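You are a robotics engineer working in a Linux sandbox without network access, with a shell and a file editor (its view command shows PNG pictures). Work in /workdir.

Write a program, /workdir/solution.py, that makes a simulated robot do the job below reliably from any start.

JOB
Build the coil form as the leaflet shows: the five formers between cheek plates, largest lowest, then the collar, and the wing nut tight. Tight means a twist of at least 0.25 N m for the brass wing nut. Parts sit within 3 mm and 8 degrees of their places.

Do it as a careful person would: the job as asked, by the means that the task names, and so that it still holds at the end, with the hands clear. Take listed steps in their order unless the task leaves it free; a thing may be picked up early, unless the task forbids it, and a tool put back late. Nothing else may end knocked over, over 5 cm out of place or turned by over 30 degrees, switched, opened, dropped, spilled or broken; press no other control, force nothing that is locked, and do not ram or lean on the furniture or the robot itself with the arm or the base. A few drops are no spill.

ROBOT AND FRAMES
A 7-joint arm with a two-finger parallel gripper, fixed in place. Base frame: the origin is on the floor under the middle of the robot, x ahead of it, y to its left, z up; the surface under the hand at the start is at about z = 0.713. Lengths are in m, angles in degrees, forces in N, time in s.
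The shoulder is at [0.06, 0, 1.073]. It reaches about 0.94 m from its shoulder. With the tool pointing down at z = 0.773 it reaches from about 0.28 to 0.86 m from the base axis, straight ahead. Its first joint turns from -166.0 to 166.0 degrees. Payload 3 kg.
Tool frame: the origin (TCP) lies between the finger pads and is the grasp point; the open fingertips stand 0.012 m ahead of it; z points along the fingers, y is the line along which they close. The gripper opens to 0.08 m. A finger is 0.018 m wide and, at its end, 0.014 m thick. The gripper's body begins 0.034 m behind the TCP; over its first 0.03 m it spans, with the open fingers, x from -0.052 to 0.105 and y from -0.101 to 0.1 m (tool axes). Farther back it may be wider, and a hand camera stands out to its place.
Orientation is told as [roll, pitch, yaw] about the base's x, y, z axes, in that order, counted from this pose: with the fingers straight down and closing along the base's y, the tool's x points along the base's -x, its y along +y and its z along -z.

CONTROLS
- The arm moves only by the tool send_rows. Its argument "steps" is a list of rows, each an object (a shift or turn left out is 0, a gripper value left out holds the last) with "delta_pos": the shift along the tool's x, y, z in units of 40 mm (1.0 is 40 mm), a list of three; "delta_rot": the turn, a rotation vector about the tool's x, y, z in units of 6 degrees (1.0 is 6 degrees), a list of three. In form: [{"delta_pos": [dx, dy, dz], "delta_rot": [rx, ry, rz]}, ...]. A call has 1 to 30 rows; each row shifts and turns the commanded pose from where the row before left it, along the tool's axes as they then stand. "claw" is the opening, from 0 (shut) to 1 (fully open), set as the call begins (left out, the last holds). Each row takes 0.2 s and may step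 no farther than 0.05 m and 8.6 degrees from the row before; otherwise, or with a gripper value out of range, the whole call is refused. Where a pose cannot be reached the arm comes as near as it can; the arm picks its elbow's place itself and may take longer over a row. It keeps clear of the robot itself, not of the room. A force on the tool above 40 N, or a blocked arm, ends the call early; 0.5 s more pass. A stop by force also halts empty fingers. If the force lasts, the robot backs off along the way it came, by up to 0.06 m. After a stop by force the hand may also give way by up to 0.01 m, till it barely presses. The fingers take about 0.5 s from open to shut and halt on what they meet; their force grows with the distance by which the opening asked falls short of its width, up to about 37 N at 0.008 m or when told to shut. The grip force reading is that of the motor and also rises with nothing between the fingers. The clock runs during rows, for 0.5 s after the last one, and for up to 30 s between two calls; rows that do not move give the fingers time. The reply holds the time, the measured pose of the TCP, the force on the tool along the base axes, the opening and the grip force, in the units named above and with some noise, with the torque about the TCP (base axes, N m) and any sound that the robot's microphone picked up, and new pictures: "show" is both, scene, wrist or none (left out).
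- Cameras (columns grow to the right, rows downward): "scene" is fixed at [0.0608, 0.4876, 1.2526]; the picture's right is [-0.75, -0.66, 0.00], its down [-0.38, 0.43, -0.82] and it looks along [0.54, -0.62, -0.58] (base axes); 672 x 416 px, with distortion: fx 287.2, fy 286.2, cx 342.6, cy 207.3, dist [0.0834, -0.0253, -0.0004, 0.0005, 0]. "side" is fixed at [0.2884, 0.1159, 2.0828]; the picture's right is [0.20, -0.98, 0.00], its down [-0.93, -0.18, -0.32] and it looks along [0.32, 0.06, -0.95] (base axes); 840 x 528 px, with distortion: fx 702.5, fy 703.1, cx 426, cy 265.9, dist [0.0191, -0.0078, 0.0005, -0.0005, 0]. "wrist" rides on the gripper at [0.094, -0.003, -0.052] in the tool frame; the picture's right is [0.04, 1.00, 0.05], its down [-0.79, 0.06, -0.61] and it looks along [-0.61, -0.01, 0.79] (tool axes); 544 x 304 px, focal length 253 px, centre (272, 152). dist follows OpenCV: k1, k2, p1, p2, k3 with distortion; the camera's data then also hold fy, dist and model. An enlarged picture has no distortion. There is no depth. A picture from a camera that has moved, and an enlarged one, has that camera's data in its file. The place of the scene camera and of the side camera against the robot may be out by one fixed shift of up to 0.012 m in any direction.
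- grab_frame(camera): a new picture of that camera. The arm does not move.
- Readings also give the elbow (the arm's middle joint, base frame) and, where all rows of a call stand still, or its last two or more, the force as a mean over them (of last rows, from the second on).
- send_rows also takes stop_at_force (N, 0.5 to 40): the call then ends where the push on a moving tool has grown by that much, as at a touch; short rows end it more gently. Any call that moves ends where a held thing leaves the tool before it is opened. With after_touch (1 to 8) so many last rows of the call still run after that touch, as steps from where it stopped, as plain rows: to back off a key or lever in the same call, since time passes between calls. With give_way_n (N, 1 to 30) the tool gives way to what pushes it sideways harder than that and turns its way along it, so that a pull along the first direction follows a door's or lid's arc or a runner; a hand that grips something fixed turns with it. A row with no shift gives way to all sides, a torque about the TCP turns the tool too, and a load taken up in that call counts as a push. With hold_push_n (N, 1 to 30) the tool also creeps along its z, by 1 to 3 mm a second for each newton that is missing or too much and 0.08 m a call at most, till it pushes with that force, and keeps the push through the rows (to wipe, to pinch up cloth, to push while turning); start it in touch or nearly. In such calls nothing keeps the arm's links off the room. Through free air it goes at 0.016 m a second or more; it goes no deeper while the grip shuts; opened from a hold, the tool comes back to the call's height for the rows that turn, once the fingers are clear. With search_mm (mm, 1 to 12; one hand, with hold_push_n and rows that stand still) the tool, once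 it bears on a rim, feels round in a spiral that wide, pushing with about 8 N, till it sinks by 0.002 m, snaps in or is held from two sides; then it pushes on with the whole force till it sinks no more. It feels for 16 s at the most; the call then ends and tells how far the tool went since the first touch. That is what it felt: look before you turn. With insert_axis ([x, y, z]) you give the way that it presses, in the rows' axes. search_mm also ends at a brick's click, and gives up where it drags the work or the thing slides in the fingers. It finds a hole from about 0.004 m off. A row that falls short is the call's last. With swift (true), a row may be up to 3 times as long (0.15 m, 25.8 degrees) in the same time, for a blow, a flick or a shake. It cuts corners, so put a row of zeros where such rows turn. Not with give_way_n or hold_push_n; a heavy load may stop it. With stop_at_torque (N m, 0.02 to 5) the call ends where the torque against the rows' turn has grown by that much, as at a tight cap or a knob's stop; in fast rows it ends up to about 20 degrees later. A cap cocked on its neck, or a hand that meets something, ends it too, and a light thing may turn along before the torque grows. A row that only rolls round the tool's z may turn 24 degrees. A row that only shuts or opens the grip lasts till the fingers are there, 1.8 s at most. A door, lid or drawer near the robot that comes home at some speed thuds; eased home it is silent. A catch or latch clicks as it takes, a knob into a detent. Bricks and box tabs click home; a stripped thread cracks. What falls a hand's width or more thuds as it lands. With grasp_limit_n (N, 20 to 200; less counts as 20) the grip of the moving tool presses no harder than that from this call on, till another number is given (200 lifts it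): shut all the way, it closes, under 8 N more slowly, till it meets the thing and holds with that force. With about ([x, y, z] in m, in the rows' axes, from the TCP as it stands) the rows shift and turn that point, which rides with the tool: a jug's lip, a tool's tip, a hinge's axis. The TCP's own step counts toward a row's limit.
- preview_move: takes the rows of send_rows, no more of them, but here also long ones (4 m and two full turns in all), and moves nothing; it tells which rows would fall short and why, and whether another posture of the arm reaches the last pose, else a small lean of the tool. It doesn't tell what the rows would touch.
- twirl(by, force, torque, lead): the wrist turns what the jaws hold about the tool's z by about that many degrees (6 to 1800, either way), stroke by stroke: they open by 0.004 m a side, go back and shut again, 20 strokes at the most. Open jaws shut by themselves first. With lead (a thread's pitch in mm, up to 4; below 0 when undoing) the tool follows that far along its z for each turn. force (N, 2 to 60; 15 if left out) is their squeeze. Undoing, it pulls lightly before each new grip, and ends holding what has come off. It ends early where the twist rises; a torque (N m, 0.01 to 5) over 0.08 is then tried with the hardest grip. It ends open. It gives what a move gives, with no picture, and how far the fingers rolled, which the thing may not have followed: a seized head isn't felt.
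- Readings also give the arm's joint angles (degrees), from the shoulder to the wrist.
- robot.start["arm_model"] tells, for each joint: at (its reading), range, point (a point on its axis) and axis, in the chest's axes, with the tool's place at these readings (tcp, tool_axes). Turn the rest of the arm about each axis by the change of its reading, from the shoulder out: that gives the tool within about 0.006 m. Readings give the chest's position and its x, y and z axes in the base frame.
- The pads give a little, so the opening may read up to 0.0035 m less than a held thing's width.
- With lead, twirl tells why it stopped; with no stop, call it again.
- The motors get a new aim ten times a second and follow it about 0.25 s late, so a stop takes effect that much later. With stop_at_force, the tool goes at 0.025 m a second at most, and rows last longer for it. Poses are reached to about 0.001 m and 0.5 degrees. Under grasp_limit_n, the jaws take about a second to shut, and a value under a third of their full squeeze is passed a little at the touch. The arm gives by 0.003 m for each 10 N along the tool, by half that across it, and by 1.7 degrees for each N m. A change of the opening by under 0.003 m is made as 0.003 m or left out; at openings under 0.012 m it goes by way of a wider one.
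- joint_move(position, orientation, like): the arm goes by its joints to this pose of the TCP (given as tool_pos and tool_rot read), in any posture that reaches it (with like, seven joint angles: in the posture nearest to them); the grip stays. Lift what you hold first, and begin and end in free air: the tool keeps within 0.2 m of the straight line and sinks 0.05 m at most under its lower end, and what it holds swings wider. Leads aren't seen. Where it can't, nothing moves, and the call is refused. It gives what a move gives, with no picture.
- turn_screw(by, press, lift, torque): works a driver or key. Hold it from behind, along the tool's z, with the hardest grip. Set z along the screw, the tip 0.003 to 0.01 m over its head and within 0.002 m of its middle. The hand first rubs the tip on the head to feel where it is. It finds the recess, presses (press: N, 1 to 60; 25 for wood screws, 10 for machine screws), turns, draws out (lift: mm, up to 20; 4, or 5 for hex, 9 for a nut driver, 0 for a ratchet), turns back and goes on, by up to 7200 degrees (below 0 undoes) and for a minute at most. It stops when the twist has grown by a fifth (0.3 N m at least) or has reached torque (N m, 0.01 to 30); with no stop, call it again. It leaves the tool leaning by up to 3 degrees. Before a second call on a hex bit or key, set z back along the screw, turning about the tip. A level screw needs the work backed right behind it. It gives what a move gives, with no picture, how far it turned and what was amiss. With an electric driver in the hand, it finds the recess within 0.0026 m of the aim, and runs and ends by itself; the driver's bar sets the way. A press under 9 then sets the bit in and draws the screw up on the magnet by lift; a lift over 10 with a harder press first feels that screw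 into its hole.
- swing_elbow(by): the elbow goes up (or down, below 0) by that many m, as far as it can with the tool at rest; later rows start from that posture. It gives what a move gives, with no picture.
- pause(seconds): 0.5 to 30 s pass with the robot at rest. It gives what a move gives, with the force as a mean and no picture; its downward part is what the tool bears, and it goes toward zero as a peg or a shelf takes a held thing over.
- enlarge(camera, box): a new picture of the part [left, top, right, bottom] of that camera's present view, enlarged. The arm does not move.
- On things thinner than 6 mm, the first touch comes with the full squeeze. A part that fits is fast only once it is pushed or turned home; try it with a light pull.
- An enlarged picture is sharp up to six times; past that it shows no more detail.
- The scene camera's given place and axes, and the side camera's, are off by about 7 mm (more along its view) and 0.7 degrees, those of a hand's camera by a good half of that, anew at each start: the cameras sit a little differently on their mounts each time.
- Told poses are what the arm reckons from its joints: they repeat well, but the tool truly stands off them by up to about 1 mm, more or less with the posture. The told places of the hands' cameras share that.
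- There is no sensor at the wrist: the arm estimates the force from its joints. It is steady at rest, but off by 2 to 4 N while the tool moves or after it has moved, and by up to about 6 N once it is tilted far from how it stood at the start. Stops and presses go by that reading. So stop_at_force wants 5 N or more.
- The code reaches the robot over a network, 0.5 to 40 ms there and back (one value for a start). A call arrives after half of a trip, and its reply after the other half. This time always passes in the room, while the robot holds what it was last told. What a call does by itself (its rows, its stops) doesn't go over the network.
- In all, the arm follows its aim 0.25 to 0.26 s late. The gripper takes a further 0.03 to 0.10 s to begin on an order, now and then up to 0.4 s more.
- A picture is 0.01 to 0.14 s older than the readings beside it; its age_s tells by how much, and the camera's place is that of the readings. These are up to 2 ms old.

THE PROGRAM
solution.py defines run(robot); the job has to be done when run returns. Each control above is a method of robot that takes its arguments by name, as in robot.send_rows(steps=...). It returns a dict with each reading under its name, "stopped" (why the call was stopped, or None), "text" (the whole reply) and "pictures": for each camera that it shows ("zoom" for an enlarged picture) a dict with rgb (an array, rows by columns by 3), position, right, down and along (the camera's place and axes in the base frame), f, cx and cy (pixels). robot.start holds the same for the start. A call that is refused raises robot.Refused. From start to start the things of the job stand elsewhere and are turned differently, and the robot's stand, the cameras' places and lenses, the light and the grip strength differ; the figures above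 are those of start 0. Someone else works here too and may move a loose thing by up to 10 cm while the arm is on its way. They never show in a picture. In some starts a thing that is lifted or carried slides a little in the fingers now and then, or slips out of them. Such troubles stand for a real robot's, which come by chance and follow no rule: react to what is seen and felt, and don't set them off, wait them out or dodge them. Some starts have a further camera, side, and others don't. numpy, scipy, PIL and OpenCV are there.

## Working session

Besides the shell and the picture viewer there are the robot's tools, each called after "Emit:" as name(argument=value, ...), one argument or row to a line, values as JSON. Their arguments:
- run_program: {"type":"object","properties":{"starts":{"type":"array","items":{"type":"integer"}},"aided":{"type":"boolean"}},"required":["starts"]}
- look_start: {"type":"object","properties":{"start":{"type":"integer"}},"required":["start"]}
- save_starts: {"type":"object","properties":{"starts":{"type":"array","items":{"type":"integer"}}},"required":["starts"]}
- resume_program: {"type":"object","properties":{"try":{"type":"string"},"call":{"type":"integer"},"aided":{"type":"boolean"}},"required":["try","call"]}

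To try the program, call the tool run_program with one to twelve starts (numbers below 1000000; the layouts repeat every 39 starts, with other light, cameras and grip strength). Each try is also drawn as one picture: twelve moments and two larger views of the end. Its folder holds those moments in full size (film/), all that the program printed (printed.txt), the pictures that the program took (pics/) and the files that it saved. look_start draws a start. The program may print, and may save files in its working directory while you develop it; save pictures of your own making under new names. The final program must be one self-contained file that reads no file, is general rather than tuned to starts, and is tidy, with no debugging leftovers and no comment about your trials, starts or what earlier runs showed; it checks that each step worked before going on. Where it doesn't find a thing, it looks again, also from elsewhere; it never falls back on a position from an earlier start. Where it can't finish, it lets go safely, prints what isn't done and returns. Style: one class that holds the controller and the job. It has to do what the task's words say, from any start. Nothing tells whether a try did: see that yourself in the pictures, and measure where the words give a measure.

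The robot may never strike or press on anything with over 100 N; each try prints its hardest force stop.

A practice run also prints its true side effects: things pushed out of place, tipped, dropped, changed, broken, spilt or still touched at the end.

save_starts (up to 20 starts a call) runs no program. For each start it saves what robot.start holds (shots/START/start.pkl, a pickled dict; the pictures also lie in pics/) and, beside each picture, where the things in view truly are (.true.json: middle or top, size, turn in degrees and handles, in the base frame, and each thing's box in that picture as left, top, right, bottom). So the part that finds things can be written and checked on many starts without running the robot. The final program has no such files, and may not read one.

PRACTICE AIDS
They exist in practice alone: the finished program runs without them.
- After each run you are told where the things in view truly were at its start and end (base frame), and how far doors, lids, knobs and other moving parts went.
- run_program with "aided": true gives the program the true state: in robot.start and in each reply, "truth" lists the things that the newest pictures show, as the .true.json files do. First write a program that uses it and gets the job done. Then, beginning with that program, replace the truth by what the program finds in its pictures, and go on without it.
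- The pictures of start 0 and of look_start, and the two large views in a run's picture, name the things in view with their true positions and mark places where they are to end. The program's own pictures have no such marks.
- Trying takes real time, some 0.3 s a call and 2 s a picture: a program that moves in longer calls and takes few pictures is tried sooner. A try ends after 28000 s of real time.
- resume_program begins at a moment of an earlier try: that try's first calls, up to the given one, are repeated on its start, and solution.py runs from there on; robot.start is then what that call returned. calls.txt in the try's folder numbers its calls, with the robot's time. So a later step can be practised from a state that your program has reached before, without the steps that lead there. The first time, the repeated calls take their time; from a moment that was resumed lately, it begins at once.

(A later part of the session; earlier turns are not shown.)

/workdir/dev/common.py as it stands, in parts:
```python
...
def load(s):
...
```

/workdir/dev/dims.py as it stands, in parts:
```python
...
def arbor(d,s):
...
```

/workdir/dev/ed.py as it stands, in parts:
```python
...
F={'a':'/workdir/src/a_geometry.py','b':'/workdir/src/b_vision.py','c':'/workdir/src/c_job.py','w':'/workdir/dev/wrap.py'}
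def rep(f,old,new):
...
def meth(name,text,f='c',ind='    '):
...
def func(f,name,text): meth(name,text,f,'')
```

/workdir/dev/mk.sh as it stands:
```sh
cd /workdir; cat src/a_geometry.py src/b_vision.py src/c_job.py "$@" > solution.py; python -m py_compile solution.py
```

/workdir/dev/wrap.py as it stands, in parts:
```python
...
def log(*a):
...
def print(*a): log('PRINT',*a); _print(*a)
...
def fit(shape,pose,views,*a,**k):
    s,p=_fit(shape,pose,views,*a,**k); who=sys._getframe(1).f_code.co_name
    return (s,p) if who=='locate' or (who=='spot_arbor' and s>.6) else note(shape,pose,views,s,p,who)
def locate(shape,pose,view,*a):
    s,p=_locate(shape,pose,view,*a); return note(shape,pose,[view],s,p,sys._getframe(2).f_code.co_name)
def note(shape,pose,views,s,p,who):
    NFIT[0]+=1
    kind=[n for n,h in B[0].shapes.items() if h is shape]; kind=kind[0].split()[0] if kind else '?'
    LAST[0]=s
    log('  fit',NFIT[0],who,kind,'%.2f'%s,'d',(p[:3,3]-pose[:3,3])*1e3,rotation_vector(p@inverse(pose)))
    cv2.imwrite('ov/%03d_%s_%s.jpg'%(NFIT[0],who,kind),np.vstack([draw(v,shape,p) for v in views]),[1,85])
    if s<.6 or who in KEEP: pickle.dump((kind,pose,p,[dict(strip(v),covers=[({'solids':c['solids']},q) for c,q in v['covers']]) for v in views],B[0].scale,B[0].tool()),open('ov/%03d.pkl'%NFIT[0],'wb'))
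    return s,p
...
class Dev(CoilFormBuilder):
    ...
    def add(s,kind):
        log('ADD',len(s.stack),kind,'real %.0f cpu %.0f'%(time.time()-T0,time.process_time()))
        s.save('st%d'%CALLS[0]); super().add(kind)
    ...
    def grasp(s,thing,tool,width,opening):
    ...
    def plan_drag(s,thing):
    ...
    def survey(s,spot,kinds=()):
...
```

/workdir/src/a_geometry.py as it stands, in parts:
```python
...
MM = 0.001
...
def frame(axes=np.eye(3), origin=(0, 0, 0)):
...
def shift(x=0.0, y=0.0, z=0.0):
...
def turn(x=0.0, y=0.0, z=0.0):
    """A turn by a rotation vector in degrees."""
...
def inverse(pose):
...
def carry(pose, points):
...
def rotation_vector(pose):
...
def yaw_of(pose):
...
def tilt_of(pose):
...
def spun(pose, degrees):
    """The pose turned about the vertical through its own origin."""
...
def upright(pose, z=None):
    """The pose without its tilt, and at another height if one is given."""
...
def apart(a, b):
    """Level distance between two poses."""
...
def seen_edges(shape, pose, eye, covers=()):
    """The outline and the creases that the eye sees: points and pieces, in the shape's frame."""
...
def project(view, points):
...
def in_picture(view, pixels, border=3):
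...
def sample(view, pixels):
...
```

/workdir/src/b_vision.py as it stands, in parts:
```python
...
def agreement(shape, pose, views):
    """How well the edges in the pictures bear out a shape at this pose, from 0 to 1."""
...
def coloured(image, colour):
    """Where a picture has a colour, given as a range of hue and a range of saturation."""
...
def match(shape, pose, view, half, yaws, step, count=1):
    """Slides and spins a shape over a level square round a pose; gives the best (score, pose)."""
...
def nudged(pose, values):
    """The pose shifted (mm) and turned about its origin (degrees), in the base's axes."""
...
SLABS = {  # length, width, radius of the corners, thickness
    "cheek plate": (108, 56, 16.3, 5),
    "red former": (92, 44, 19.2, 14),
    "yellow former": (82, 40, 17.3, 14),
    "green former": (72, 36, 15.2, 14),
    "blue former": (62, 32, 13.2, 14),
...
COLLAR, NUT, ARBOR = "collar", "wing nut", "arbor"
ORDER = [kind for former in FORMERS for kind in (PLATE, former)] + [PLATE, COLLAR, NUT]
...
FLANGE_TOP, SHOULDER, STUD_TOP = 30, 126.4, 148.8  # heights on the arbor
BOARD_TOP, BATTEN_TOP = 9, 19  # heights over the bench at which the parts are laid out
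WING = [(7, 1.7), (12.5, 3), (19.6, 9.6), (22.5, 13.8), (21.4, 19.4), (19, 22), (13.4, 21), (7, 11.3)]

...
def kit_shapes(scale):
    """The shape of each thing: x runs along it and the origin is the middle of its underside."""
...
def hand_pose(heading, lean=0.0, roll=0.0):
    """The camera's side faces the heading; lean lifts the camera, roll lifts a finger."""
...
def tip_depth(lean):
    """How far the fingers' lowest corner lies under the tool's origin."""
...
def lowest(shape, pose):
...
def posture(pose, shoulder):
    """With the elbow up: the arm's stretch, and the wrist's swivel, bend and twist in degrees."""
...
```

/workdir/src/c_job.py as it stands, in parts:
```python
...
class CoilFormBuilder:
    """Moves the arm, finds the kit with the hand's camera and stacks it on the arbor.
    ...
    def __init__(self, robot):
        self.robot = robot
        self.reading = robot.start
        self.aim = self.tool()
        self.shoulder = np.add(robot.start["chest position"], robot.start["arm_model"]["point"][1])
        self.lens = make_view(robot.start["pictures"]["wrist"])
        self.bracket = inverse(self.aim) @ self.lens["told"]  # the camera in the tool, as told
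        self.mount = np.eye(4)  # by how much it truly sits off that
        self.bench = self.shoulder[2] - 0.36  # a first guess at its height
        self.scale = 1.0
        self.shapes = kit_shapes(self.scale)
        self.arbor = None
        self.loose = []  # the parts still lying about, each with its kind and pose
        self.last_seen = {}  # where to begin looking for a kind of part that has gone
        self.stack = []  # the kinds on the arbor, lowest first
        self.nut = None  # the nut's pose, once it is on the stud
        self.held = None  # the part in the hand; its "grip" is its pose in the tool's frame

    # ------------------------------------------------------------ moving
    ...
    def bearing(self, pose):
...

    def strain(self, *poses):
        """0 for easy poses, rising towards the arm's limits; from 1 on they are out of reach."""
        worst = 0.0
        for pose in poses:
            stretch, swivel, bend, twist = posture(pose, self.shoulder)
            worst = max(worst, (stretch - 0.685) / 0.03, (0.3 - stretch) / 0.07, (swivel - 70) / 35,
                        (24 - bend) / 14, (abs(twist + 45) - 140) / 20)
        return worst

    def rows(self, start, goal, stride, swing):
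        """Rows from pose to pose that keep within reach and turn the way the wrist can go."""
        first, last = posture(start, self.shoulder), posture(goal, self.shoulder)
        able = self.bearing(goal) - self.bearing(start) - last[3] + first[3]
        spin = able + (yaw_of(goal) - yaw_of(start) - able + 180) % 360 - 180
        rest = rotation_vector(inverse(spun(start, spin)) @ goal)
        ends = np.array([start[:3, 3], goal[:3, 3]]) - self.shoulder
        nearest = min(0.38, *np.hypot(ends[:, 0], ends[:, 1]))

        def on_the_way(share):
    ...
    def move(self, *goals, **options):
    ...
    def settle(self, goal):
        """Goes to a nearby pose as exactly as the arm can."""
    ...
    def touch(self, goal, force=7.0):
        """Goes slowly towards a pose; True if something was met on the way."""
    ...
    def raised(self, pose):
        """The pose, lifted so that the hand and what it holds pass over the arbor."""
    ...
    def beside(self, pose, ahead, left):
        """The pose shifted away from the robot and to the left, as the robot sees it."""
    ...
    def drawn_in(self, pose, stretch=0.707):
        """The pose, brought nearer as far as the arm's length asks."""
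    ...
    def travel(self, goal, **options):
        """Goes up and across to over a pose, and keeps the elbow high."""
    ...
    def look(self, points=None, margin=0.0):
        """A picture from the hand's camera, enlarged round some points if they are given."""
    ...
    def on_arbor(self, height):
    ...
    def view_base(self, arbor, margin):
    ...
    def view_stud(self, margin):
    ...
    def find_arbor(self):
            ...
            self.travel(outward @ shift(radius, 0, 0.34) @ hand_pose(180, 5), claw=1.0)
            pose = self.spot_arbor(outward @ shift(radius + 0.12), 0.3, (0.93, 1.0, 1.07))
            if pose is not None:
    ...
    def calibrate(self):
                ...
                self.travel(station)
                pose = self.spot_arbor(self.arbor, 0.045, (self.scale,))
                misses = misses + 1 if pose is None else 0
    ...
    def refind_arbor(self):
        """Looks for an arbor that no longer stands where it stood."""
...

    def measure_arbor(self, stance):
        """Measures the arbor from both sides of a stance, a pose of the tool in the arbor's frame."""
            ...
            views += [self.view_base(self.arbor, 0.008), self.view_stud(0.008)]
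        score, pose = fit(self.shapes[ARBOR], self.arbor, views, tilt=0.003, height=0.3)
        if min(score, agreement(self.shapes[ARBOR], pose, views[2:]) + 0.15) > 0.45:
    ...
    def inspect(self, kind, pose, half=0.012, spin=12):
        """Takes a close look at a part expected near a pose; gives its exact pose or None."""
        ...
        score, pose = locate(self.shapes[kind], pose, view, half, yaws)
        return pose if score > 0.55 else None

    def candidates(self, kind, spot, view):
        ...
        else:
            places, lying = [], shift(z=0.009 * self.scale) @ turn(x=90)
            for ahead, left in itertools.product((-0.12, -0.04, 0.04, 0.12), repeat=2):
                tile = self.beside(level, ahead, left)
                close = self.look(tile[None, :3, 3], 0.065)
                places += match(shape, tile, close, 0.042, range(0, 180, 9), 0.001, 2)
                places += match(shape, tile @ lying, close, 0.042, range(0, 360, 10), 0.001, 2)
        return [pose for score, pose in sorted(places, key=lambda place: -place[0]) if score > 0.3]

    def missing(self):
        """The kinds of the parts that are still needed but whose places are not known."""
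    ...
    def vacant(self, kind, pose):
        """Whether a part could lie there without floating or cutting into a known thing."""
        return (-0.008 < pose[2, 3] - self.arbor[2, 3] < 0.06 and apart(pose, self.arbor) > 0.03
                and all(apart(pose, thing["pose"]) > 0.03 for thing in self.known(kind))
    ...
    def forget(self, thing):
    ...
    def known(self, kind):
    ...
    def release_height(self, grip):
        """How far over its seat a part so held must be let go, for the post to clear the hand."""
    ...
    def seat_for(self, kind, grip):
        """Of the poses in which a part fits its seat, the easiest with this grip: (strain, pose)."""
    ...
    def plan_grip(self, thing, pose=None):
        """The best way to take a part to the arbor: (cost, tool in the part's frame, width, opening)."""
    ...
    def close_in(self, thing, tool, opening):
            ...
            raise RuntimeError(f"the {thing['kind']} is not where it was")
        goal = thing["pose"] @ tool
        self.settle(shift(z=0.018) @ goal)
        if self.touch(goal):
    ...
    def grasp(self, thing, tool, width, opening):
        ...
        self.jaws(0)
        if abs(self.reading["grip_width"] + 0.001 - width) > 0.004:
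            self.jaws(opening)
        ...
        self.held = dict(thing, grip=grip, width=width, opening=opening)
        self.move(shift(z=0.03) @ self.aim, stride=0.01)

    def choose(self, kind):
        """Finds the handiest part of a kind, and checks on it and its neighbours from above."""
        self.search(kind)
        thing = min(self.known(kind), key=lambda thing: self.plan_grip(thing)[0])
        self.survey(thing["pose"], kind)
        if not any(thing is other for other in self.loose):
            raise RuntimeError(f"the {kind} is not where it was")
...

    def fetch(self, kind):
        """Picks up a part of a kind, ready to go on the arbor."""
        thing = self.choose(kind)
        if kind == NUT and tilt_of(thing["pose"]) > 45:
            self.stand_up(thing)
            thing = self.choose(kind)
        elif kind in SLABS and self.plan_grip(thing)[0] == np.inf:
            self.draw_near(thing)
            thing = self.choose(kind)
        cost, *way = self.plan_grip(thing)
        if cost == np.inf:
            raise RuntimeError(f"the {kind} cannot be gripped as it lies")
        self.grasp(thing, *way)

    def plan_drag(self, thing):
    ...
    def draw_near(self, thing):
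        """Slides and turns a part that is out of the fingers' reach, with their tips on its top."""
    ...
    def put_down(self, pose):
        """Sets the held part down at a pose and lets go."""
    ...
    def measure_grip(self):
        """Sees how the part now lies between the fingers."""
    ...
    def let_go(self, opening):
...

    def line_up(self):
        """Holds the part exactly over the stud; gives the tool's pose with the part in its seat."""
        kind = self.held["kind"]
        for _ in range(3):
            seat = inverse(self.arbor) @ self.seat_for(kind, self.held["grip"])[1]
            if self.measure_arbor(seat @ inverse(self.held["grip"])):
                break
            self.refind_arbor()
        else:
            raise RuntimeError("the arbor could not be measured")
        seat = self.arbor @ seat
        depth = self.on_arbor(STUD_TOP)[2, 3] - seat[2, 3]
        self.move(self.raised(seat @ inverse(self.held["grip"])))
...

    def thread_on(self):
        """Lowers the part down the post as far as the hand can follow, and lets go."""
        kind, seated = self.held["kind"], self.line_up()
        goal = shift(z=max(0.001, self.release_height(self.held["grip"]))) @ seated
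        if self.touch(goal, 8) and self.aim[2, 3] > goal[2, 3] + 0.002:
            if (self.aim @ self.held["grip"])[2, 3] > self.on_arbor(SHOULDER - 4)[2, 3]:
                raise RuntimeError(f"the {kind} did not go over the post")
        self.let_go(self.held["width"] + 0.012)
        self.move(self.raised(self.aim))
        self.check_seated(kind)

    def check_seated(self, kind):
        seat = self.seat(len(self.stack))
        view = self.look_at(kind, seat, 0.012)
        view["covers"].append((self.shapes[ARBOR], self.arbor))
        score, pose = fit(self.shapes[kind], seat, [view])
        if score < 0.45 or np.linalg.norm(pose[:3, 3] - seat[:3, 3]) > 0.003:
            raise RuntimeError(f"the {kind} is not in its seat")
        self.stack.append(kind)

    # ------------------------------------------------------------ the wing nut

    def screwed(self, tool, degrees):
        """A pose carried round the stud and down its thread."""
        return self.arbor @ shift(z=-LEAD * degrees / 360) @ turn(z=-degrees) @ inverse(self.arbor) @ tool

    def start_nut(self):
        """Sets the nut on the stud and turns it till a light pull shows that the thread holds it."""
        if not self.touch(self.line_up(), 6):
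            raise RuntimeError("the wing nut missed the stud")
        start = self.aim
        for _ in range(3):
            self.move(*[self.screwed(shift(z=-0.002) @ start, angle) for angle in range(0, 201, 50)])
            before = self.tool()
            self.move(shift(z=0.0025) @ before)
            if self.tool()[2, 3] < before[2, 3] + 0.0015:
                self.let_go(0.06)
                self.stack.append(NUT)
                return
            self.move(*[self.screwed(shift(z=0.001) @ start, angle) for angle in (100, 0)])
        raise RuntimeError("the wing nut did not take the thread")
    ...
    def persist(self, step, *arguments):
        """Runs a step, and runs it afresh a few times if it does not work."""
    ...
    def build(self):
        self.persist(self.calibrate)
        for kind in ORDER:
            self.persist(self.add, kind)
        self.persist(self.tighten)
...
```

View /tmp/m.png

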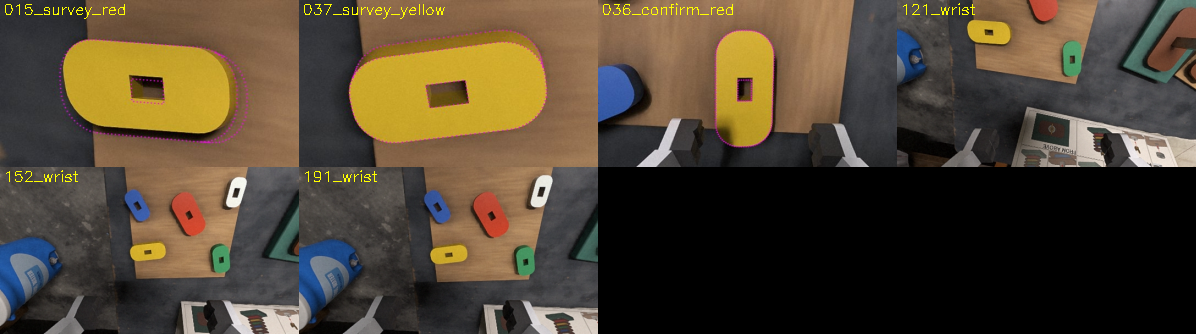

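```bash
cd /workdir && python - <<'E'
exec(open('/workdir/dev/h.py').read())
R={'cheek plate':[],'coil former':[],'nut':[]}
for s in range(39):
    st,T=load(s); g=lambda n:[np.array(e['centre']) for e in T if n in e['name']]
    a=g('arbor')[0]; t=turn(z=-np.degrees(np.arctan2(a[1],a[0]-.06)))
    for k in R:
        if g(k): R[k].append(carry(t,np.mean(g(k)+(g('nut')+g('collar') if 'coil' in k else []),0)-a)[:2]*1e3)
for k in R: print(k,np.percentile(R[k],[0,25,50,75,100],axis=0).T)
E
cd dev && python - <<'E'
from ed import *
func('b','locate','''
def face_colours(shape, pose, view):
    """The colours that the picture shows between a part's outline and its hole."""
    points = seen_edges(shape, pose, view["camera"][:3, 3], view["covers"])[0]
    points = points[np.linalg.norm(points[:, :2], axis=1) > 0.19 * shape["width"]]
    pixels = project(view, carry(pose, points * [0.75, 0.75, 1]))
    return sample(view, pixels[None, in_picture(view, pixels)])


def locate(shape, pose, view, half, yaws):
    """Finds a part near a pose, at that height and tilt unless others fit clearly better."""
    score, pose = match(shape, pose, view, half, yaws, 0.0007)[0]
    if score < 0.15:
        return 0.0, pose
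    score, pose = fit(shape, pose, [view], tilt=0.03, height=0.03)
    for tilt in (0.03, 15):
        freer = fit(shape, pose, [view], tilt, reaches=(5, 3, 1.5, 0.8, 0.5))
        if freer[0] > score + 0.04:
            score, pose = freer
    if score > 0.5 and coloured(face_colours(shape, pose, view), shape["colour"]).mean() < 0.3:
        return 0.0, pose
    return score, pose
''')
meth('strain','''
    def strain(self, *poses):
        """0 for easy poses, rising towards the arm's limits; from 1 on they are out of reach."""
        worst = 0.0
        for pose in poses:
            stretch, swivel, bend, twist = posture(pose, self.shoulder)
            twist = abs(twist + 45) + swivel * np.clip((20 - bend) / 20, 0, 1)
            worst = max(worst, (stretch - 0.685) / 0.03, (0.3 - stretch) / 0.07, (swivel - 70) / 35,
                        min(0.8, (24 - bend) / 20), (-10 - bend) / 15, (twist - 140) / 20)
        return worst
''')
rep('c','''        spin = able + (''','''        if apart(start, goal) < 0.1 and abs(yaw_of(goal @ inverse(start))) < 20:
            able = 0
        spin = able + (''')
meth('spot_arbor','''
    def spot_arbor(self, guess, half, heights=(0,)):
        """Looks round a guess for the arbor's base, or for its top plate; gives its pose or None."""
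        kind, mark = ARBOR, np.eye(4)
        if self.stack:
            kind = PLATE
            mark = inverse(self.arbor) @ self.seat(min(10, (len(self.stack) - 1) // 2 * 2))
        wide, best = self.look(), (0.5, None)
        places = [place for z in heights for place in
                  match(self.shapes[kind], shift(z=z) @ guess @ mark, wide, half, range(-90, 90, 5), 0.0025, 3)]
        for score, pose in sorted(places, key=lambda place: -place[0])[:4]:
            if score > 0.22 and best[0] < 0.65:
                pose = pose @ inverse(mark)
                score, pose = fit(self.shapes[ARBOR], pose, [self.view_base(pose, 0.025)],
                                  height=50, reaches=(10, 6, 4, 2, 1))
                best = max(best, (score, upright(pose)), key=lambda found: found[0])
        return best[1]
''')
s=open(F['c']).read().replace(', (self.scale,))',')').replace('(0.93, 1.0, 1.07)','np.arange(-2, 3) * 0.022'); open(F['c'],'w').write(s)
rep('c','tilt=0.003, height=0.3)','tilt=0.003, height=0.03)')
rep('c','''        return pose if score > 0.55 else None''','''        return pose if score > 0.58 and lowest(self.shapes[kind], pose) > self.arbor[2, 3] - 0.006 else None''')
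rep('c','''(-0.008 < pose[2, 3] - self.arbor[2, 3] < 0.06 and apart''','''(lowest(self.shapes[kind], pose) < self.arbor[2, 3] + 0.035 and apart''')
rep('c','''            places, lying = [], shift(z=0.009 * self.scale) @ turn(x=90)
''','''            places = []
''')
rep('c','''                places += match(shape, tile, close, 0.042, range(0, 180, 9), 0.001, 2)
                places += match(shape, tile @ lying, close, 0.042, range(0, 360, 10), 0.001, 2)
''','''                for tilt in NUT_RESTS:
                    resting = tile @ shift(z=-lowest(shape, turn(x=tilt))) @ turn(x=tilt)
                    places += match(shape, resting, close, 0.042, range(0, 360 if tilt else 180, 10), 0.001, 2)
''')
rep('b','''WING = [''','''NUT_RESTS = (0, 90, 124)  # the nut's tilt on its foot, on its side and on its wings
WING = [''')
meth('stand_up','''
    def tip_nut(self, nut):
        """Takes a lying nut by the tips of its wings and tips it towards its foot, on a clear spot."""
        shape, pose = self.shapes[NUT], nut["pose"]
        tilt, size = tilt_of(pose), MM * self.scale
        wings = shift(*carry(pose, [0, 0, 15 * size])) @ turn(z=np.degrees(np.arctan2(pose[1, 2], pose[0, 2])))
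        clear = np.mean([self.last_seen[kind][:2, 3] for kind in FORMERS], 0)
        plans = []
        # Let go at a tilt of 30 degrees it falls on its foot; at 85 it lies ready for another go.
        for side, lean, left in itertools.product((1, -1), (-12, 5, 25, 50), (30, 85)):
            if -13 < lean + side * (tilt - left) < 52:
                tool = upright(wings, lowest(shape, pose) + 0.0012 + tip_depth(lean)) @ hand_pose(90 - 90 * side, lean)
                tool = inverse(pose) @ tool
                for heading in range(0, 360, 30):
                    tipped = shift(*clear) @ turn(z=heading) @ turn(y=left - tilt) @ inverse(wings) @ pose
                    tipped = shift(z=self.on_arbor(BOARD_TOP)[2, 3] - lowest(shape, tipped)) @ tipped
                    strains = self.strain(pose @ tool), self.strain(tipped @ tool)
                    plans.append((sum(strains) + 5 * (max(strains) >= 1) + left / 40, tool, tipped))
        _, tool, tipped = min(plans, key=lambda plan: plan[0])
        self.grasp(nut, tool, 45 * size, 45 * size + 0.014)
        self.put_down(tipped)
''')
meth('fetch','''
    def fetch(self, kind):
        """Picks up a part of a kind, first righting it or drawing it near if it lies badly."""
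        for _ in range(4):
            thing = self.choose(kind)
            cost, *way = self.plan_grip(thing)
            if cost < np.inf:
                return self.grasp(thing, *way)
            if kind == NUT and tilt_of(thing["pose"]) > 45:
                self.tip_nut(thing)
            else:
                self.draw_near(thing)
        raise RuntimeError(f"the {kind} cannot be gripped as it lies")
''')
rep('c','''        thing = min(self.known(kind), key=lambda thing: self.plan_grip(thing)[0])
''','''        thing = min(self.known(kind),
                    key=lambda thing: (apart(thing["pose"], self.arbor) > 0.09, self.plan_grip(thing)[0]))
''')
rep('c','''        goal = thing["pose"] @ tool
        self.settle''','''        turned = spun(before, rotation_vector(thing["pose"] @ inverse(before))[2])
        goal = frame(turned[:3, :3], thing["pose"][:3, 3]) @ tool
        self.settle''')
rep('c','+ 0.001 - width) > 0.004','+ 0.001 - width) > 0.0028')
rep('c','''        self.move(shift(z=0.03) @ self.aim, stride=0.01)
''','''        if self.touch(shift(z=0.025) @ self.aim, 12):
            raise RuntimeError(f"the {thing['kind']} did not come up freely")
''')
meth('search','''
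    def search(self, kind, count=1):
        """Looks for parts of a kind, first where they are likeliest, till so many are known."""
        side = 1 if kind == PLATE else -1
        likeliest = self.last_seen.get(kind, self.beside(self.arbor, -0.04, 0.27 * side))
        spots = [self.beside(self.arbor, ahead, aside * side)
                 for ahead in (-0.16, 0.08) for aside in (0.36, 0.12, -0.12, -0.36)]
        for spot in [likeliest] + sorted(spots, key=lambda spot: apart(spot, likeliest)):
            if len(self.known(kind)) < count:
                self.survey(upright(spot, self.arbor[2, 3]), kind)
        if len(self.known(kind)) < count:
            raise RuntimeError(f"a {kind} was not found")
''')
meth('thread_on','''
    def thread_on(self):
        """Lowers the part down the post as far as the hand can follow, and lets go."""
        kind, seated = self.held["kind"], self.line_up()
        goal = shift(z=max(0.0005, self.release_height(self.held["grip"]))) @ seated
        if kind in SLABS:
            self.pass_shoulder(goal)
        for _ in range(3):
            goal[:2, 3] = self.tool()[:2, 3]
            if not self.touch(goal, 8) or self.aim[2, 3] < goal[2, 3] + 0.005:
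                break
            if kind == COLLAR:
                raise RuntimeError("the collar did not go over the stud")
        self.let_go(self.held["width"] + 0.012)
        self.astray = True
        self.move(self.raised(self.aim))
        if not self.accept(kind):
            raise RuntimeError(f"the {kind} is not in its seat")

    def pass_shoulder(self, deepest):
        """Eases the part over the top of the post, wriggling it if it catches there."""
        def down_to(height):
            sink = self.on_arbor(height)[2, 3] - (deepest @ self.held["grip"])[2, 3]
            return shift(z=max(0.0, sink)) @ deepest

        if self.touch(down_to(SHOULDER + 5), 8):
            raise RuntimeError(f"the {self.held['kind']} did not go over the stud")
        goal = down_to(SHOULDER - 3)
        part = goal @ self.held["grip"]
        self.move(goal, stride=0.002)
        for radius in (0.8, 1.5, None):
            self.measure_grip()
            pose = self.tool() @ self.held["grip"]
            if pose[2, 3] < part[2, 3] + 0.002 and tilt_of(pose) < 3:
                return
            if radius and tilt_of(pose) < 3:
                ring = [nudged(part, radius * np.array([np.cos(a), np.sin(a), 0, 0, 0, 1.5 * np.sin(2 * a)]))
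                        for a in np.radians(range(0, 360, 45))]
                self.move(*[pose @ inverse(part) @ goal for pose in ring], goal)
        raise RuntimeError(f"the {self.held['kind']} did not go over the post")
''')
meth('check_seated','''
    def accept(self, kind):
        """Counts a part as stacked if it is seen in its seat."""
        seat = self.seat(len(self.stack))
        pose = self.inspect(kind, seat, 0.004, 0)
        if pose is None or np.linalg.norm(pose[:3, 3] - seat[:3, 3]) > 0.003:
            return False
        self.stack.append(kind)
        self.astray = False
        return True

    def trace_part(self, kind):
        """Finds a part that has left the hand: in its seat, caught on the arbor or on the bench."""
        self.check_arbor(inverse(self.arbor) @ self.on_arbor(STUD_TOP + 40)
                         @ hand_pose(self.bearing(self.arbor) - yaw_of(self.arbor) + 180, 10))
        if kind != NUT and self.accept(kind):
            return
        for height in (SHOULDER + 2, STUD_TOP):
            pose = self.inspect(kind, self.on_arbor(height), 0.008, 90)
            if pose is not None and pose[2, 3] > self.seat(len(self.stack))[2, 3]:
                self.loose.append({"kind": kind, "pose": pose})
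                break
        else:
            self.search(kind, len(self.known(kind)) + self.missing()[kind])
        self.astray = False
''')
meth('line_up','''
    def line_up(self):
        """Holds the part exactly over the stud; gives the tool's pose with the part in its seat."""
        seat = inverse(self.arbor) @ self.seat_for(self.held["kind"], self.held["grip"])[1]
        self.check_arbor(seat @ inverse(self.held["grip"]))
        seat = self.arbor @ seat
        depth = self.on_arbor(STUD_TOP)[2, 3] - seat[2, 3]
        self.move(self.raised(seat @ inverse(self.held["grip"])))
        self.measure_grip()
        self.settle(shift(z=depth + 0.004) @ seat @ inverse(self.held["grip"]))
        return seat @ inverse(self.held["grip"])
''')
meth('measure_arbor','''
    def check_arbor(self, stance):
        """Measures the arbor from both sides of a stance, a pose of the tool in the arbor's frame."""
        stations = [self.drawn_in(self.raised(self.arbor @ stance @ shift(y=y))) for y in (0.08, -0.08)]
        views = []
        for station in sorted(stations, key=lambda pose: apart(pose, self.aim)):
            self.travel(station)
            views += [self.view_base(self.arbor, 0.008), self.view_stud(0.008)]
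        score, pose = fit(self.shapes[ARBOR], self.arbor, views, tilt=0.003, height=0.03)
        if min(score, agreement(self.shapes[ARBOR], pose, views[2:]) + 0.1) < 0.42:
            self.refind_arbor()
            raise RuntimeError("the arbor was not seen where it stood")
        self.arbor = upright(pose)
''')
meth('add','''
    def add(self, index):
        """Puts the part with this number in the order on the arbor."""
        kind = ORDER[index]
        if self.astray:
            self.trace_part(kind)
        if len(self.stack) > index:
            return
        if self.held and self.seat_for(kind, self.held["grip"])[0] >= 1:
            self.put_down(self.held["pose"])
        if not self.held:
            self.fetch(kind)
        if kind == NUT:
            self.start_nut()
        else:
            self.thread_on()
''')
rep('c','''        for kind in ORDER:
            self.persist(self.add, kind)''','''        for index in range(len(ORDER)):
            self.persist(self.add, index)''')
rep('c','''            self.held = None
        self.advance''','''            self.held, self.astray = None, True
        self.advance''')
rep('c','''        self.nut = None  #''','''        self.astray = False  # whether a part has left the hand and not been seen since
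        self.nut = None  #''')
rep('w',"log('ADD',len(s.stack),kind,","log('ADD',len(s.stack),ORDER[kind],")
rep('w','''    s,p=_locate(shape,pose,view,*a); return note(shape,pose,[view],s,p,sys._getframe(2).f_code.co_name)''','''    s,p=_locate(shape,pose,view,*a); x=''
    if agreement(shape,p,[view])>.5:
        c=face_colours(shape,p,view); h=cv2.cvtColor(np.median(c,1,keepdims=True)/255,cv2.COLOR_RGB2HSV)[0,0]; x='hsv %.0f %.2f %.2f share %.2f'%(*h,coloured(c,shape['colour']).mean())
    return note(shape,pose,[view],s,p,sys._getframe(2).f_code.co_name,x)''')
rep('w','s,p,who):','s,p,who,x=""):'); rep('w','rotation_vector(p@inverse(pose)))','rotation_vector(p@inverse(pose)),x)')
E
cd ..; sh dev/mk.sh dev/wrap.py; cat > dev/t4.py <<'E'
exec(open('/workdir/dev/h.py').read())
def world(s):
    st,T=load(s)
    class R: start=st
    b=CoilFormBuilder(R); e=[e for e in T if 'arbor' in e['name']][0]; b.scale=round(e['size'][1]/.15,3); b.shapes=kit_shapes(b.scale)
    b.arbor=shift(*e['centre'][:2],e['foot_top_z'][0])@turn(z=e['yaw']+90)
    for e in T:
        k=[k for k in set(ORDER) if k.split()[0] in e['name'].split()[:2] and 'board' not in e['name']]
        if k:
            p=shift(*e['centre'][:2],e['foot_top_z'][0])@turn(z=e['yaw']+(0 if k[0]==NUT else 90))
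            if k[0]==NUT and e['tilt']>45: p=p@shift(0,.011,.009)@turn(x=90)
            b.loose.append({'kind':k[0],'pose':p})
    return b
if __name__=='__main__':
  for s in range(39):
    b=world(s); out=[]
    for k in ORDER:
        if not b.known(k): out.append('?'); b.stack.append(k); continue
        c,t=min([(b.plan_grip(t),t) for t in b.known(k)],key=lambda x:x[0][0])
        if c[0]<np.inf: out.append('%.1f'%c[0]+('f%.0f'%(b.release_height(inverse(c[1]))*1e3) if b.release_height(inverse(c[1]))>.035 else '')+('o%.0f'%((c[3]-c[2])*1e3) if c[3]-c[2]<.005 else ''))
        elif k==NUT: out.append('L' if tilt_of(t['pose'])>45 else 'NO')
        else: out.append('D%.1f'%b.plan_drag(t)[0])
        b.forget(t); b.stack.append(k)
    print(s,' '.join(out))
E
python dev/t4.py
```

```text
cheek plate [[-252.   -41.3   -0.9   33.5  111.3]
 [ 179.1  245.1  265.1  296.2  341.8]]
coil former [[-188.8  -93.6  -66.9  -42.1   82.2]
 [-311.4 -255.7 -242.2 -225.  -185.7]]
nut [[-286.4 -188.7 -149.6 -132.1   14.1]
 [-365.1 -286.9 -269.9 -243.9 -172. ]]
0 0.0 2.2o3 0.0 0.2 0.1 0.2 0.2 0.0 0.2 0.0 0.5 0.0 0.3
1 0.1 0.3 0.1 0.4 0.1 0.5 0.2 0.0 0.0 0.0 0.0 0.0 0.0
2 0.0 0.2 0.0 0.9 0.0 0.2 0.1 0.0 0.0 0.0 0.2 0.3 0.8
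3 0.0 0.2 0.0 0.2 0.2 1.1 0.0 0.0 0.0 0.0 0.0 0.3 0.8
4 0.2 0.4 0.2 0.8 0.4 0.4 0.0 0.0 0.3 D0.5 0.2 0.0 L
5 0.0 0.2 0.0 0.2 0.1 0.1 0.0 0.0 0.0 0.0 0.2 0.3 L
6 0.0 0.2 0.0 0.9 0.0 0.1 0.0 0.0 0.3 0.0 0.4 0.0 0.3
7 0.1 0.2 0.0 0.2 0.0 0.2 0.0 0.0 0.0 0.0 0.4 0.0 0.4
8 0.2 1.1 0.0 0.2 0.0 0.2 0.0 0.0 0.0 0.0 0.2 0.0 0.1
9 0.0 0.2 0.0 0.2 0.0 0.2 0.0 0.0 0.0 0.0 D1.0 0.0 L
10 0.3 0.2 0.0 0.2 0.0 0.4 0.2 0.0 0.4 0.0 0.6 0.0 0.4
11 0.2 0.2 0.1 0.5 0.0 0.5 0.7 0.0 1.5o5 0.4 0.2 0.0 0.0
12 0.0 1.1 0.0 0.3 0.0 0.8 0.1 0.2 0.2 0.8 0.2 0.0 L
13 0.5 0.9 0.2 0.7 0.2 0.2 0.1 0.2 0.2 0.0 1.0 0.0 L
14 0.2 1.1 0.0 D2.2 0.0 0.3 0.0 0.8 0.0 0.0 0.0 0.0 0.0
15 0.0 2.4o4 0.0 0.5 0.2 0.4 0.1 0.0 0.1 0.0 0.5 0.0 L
16 0.7 1.1 0.2 1.0 0.2 D1.6 0.2 0.2 0.2 0.2 0.2 0.0 0.0
17 0.2 0.2 0.0 0.2 0.0 0.6 0.0 0.0 0.2 0.0 0.8 0.0 0.0
18 0.1 0.2 0.0 0.2 0.0 0.2 0.0 0.0 0.1 D1.2 0.0 0.0 0.5
19 0.0 0.2 0.0 0.2 0.0 0.2 0.1 0.0 0.2 0.0 0.2 0.0 L
20 0.0 0.2 0.0 1.8f44 0.0 0.4 0.0 0.0 0.2 0.0 0.2 0.0 0.5
21 0.0 0.2 0.0 0.2 0.0 0.1 0.0 0.0 0.0 0.0 0.0 0.3 0.8
22 0.3 1.2 0.0 0.2 0.0 0.3 0.0 0.0 0.0 0.0 D1.0 0.0 0.4
23 0.2 0.7 0.1 0.2 0.2 0.6 0.6 0.0 0.2 0.0 0.7 0.0 0.0
24 0.1 0.2 0.1 0.6 0.2 0.2 0.0 0.0 0.2 0.1 0.0 0.0 0.7
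25 0.2 0.6 0.0 1.3 0.0 0.2 0.2 0.3 0.0 0.0 0.2 0.0 L
26 0.3 0.2 0.0 D2.2 0.3 0.2 0.0 0.0 0.1 0.0 0.0 0.0 0.0
27 0.0 0.2 0.0 0.2 0.0 0.2 0.2 0.0 0.2 0.9 0.2 0.3 0.8
28 0.5 1.0 1.0 0.4 2.0f43o4 0.6 0.4 0.0 3.1o3 0.0 0.2 0.0 0.1
29 0.1 0.8 0.0 0.3 0.0 0.2 0.0 0.0 0.2 1.1 0.1 0.0 0.1
30 0.5 1.2 0.2 0.8 0.2 0.3 0.1 0.0 0.0 0.0 0.9 0.0 0.2
31 0.0 0.2 0.0 0.2 0.0 0.4 0.0 0.0 0.0 0.0 0.0 0.0 L
32 0.3 0.2 0.0 0.3 0.0 0.7 0.0 0.0 0.1 0.0 0.0 0.0 L
33 0.3 0.2 0.0 0.2 0.0 0.2 0.0 0.0 D0.5 0.0 D1.7 0.3 0.8
34 0.7 1.0 0.2 1.2 0.2 0.9 0.2 0.2 0.2 0.2 0.3 0.0 L
35 0.0 0.4 0.0 0.3 0.0 0.4 0.1 0.0 0.0 0.0 1.6 0.0 0.0
36 0.0 0.4 0.0 0.2 0.0 0.2 0.0 0.0 0.0 0.0 0.2 0.0 0.2
37 0.0 0.2 0.0 0.2 0.0 0.1 0.0 0.0 0.0 0.0 0.0 0.1 0.8
38 0.8 D1.7 0.2 1.2 0.6 0.9 0.3 0.2 0.2 0.2 0.4 0.0 0.0
```

```bash
cd /workdir && sed -i 's/self.beside(self.arbor, -0.04, 0.27 \* side)/self.beside(self.arbor, -0.07, 0.255 * side)/' src/c_job.py && sh dev/mk.sh dev/wrap.py
```

```text
(no output)
```

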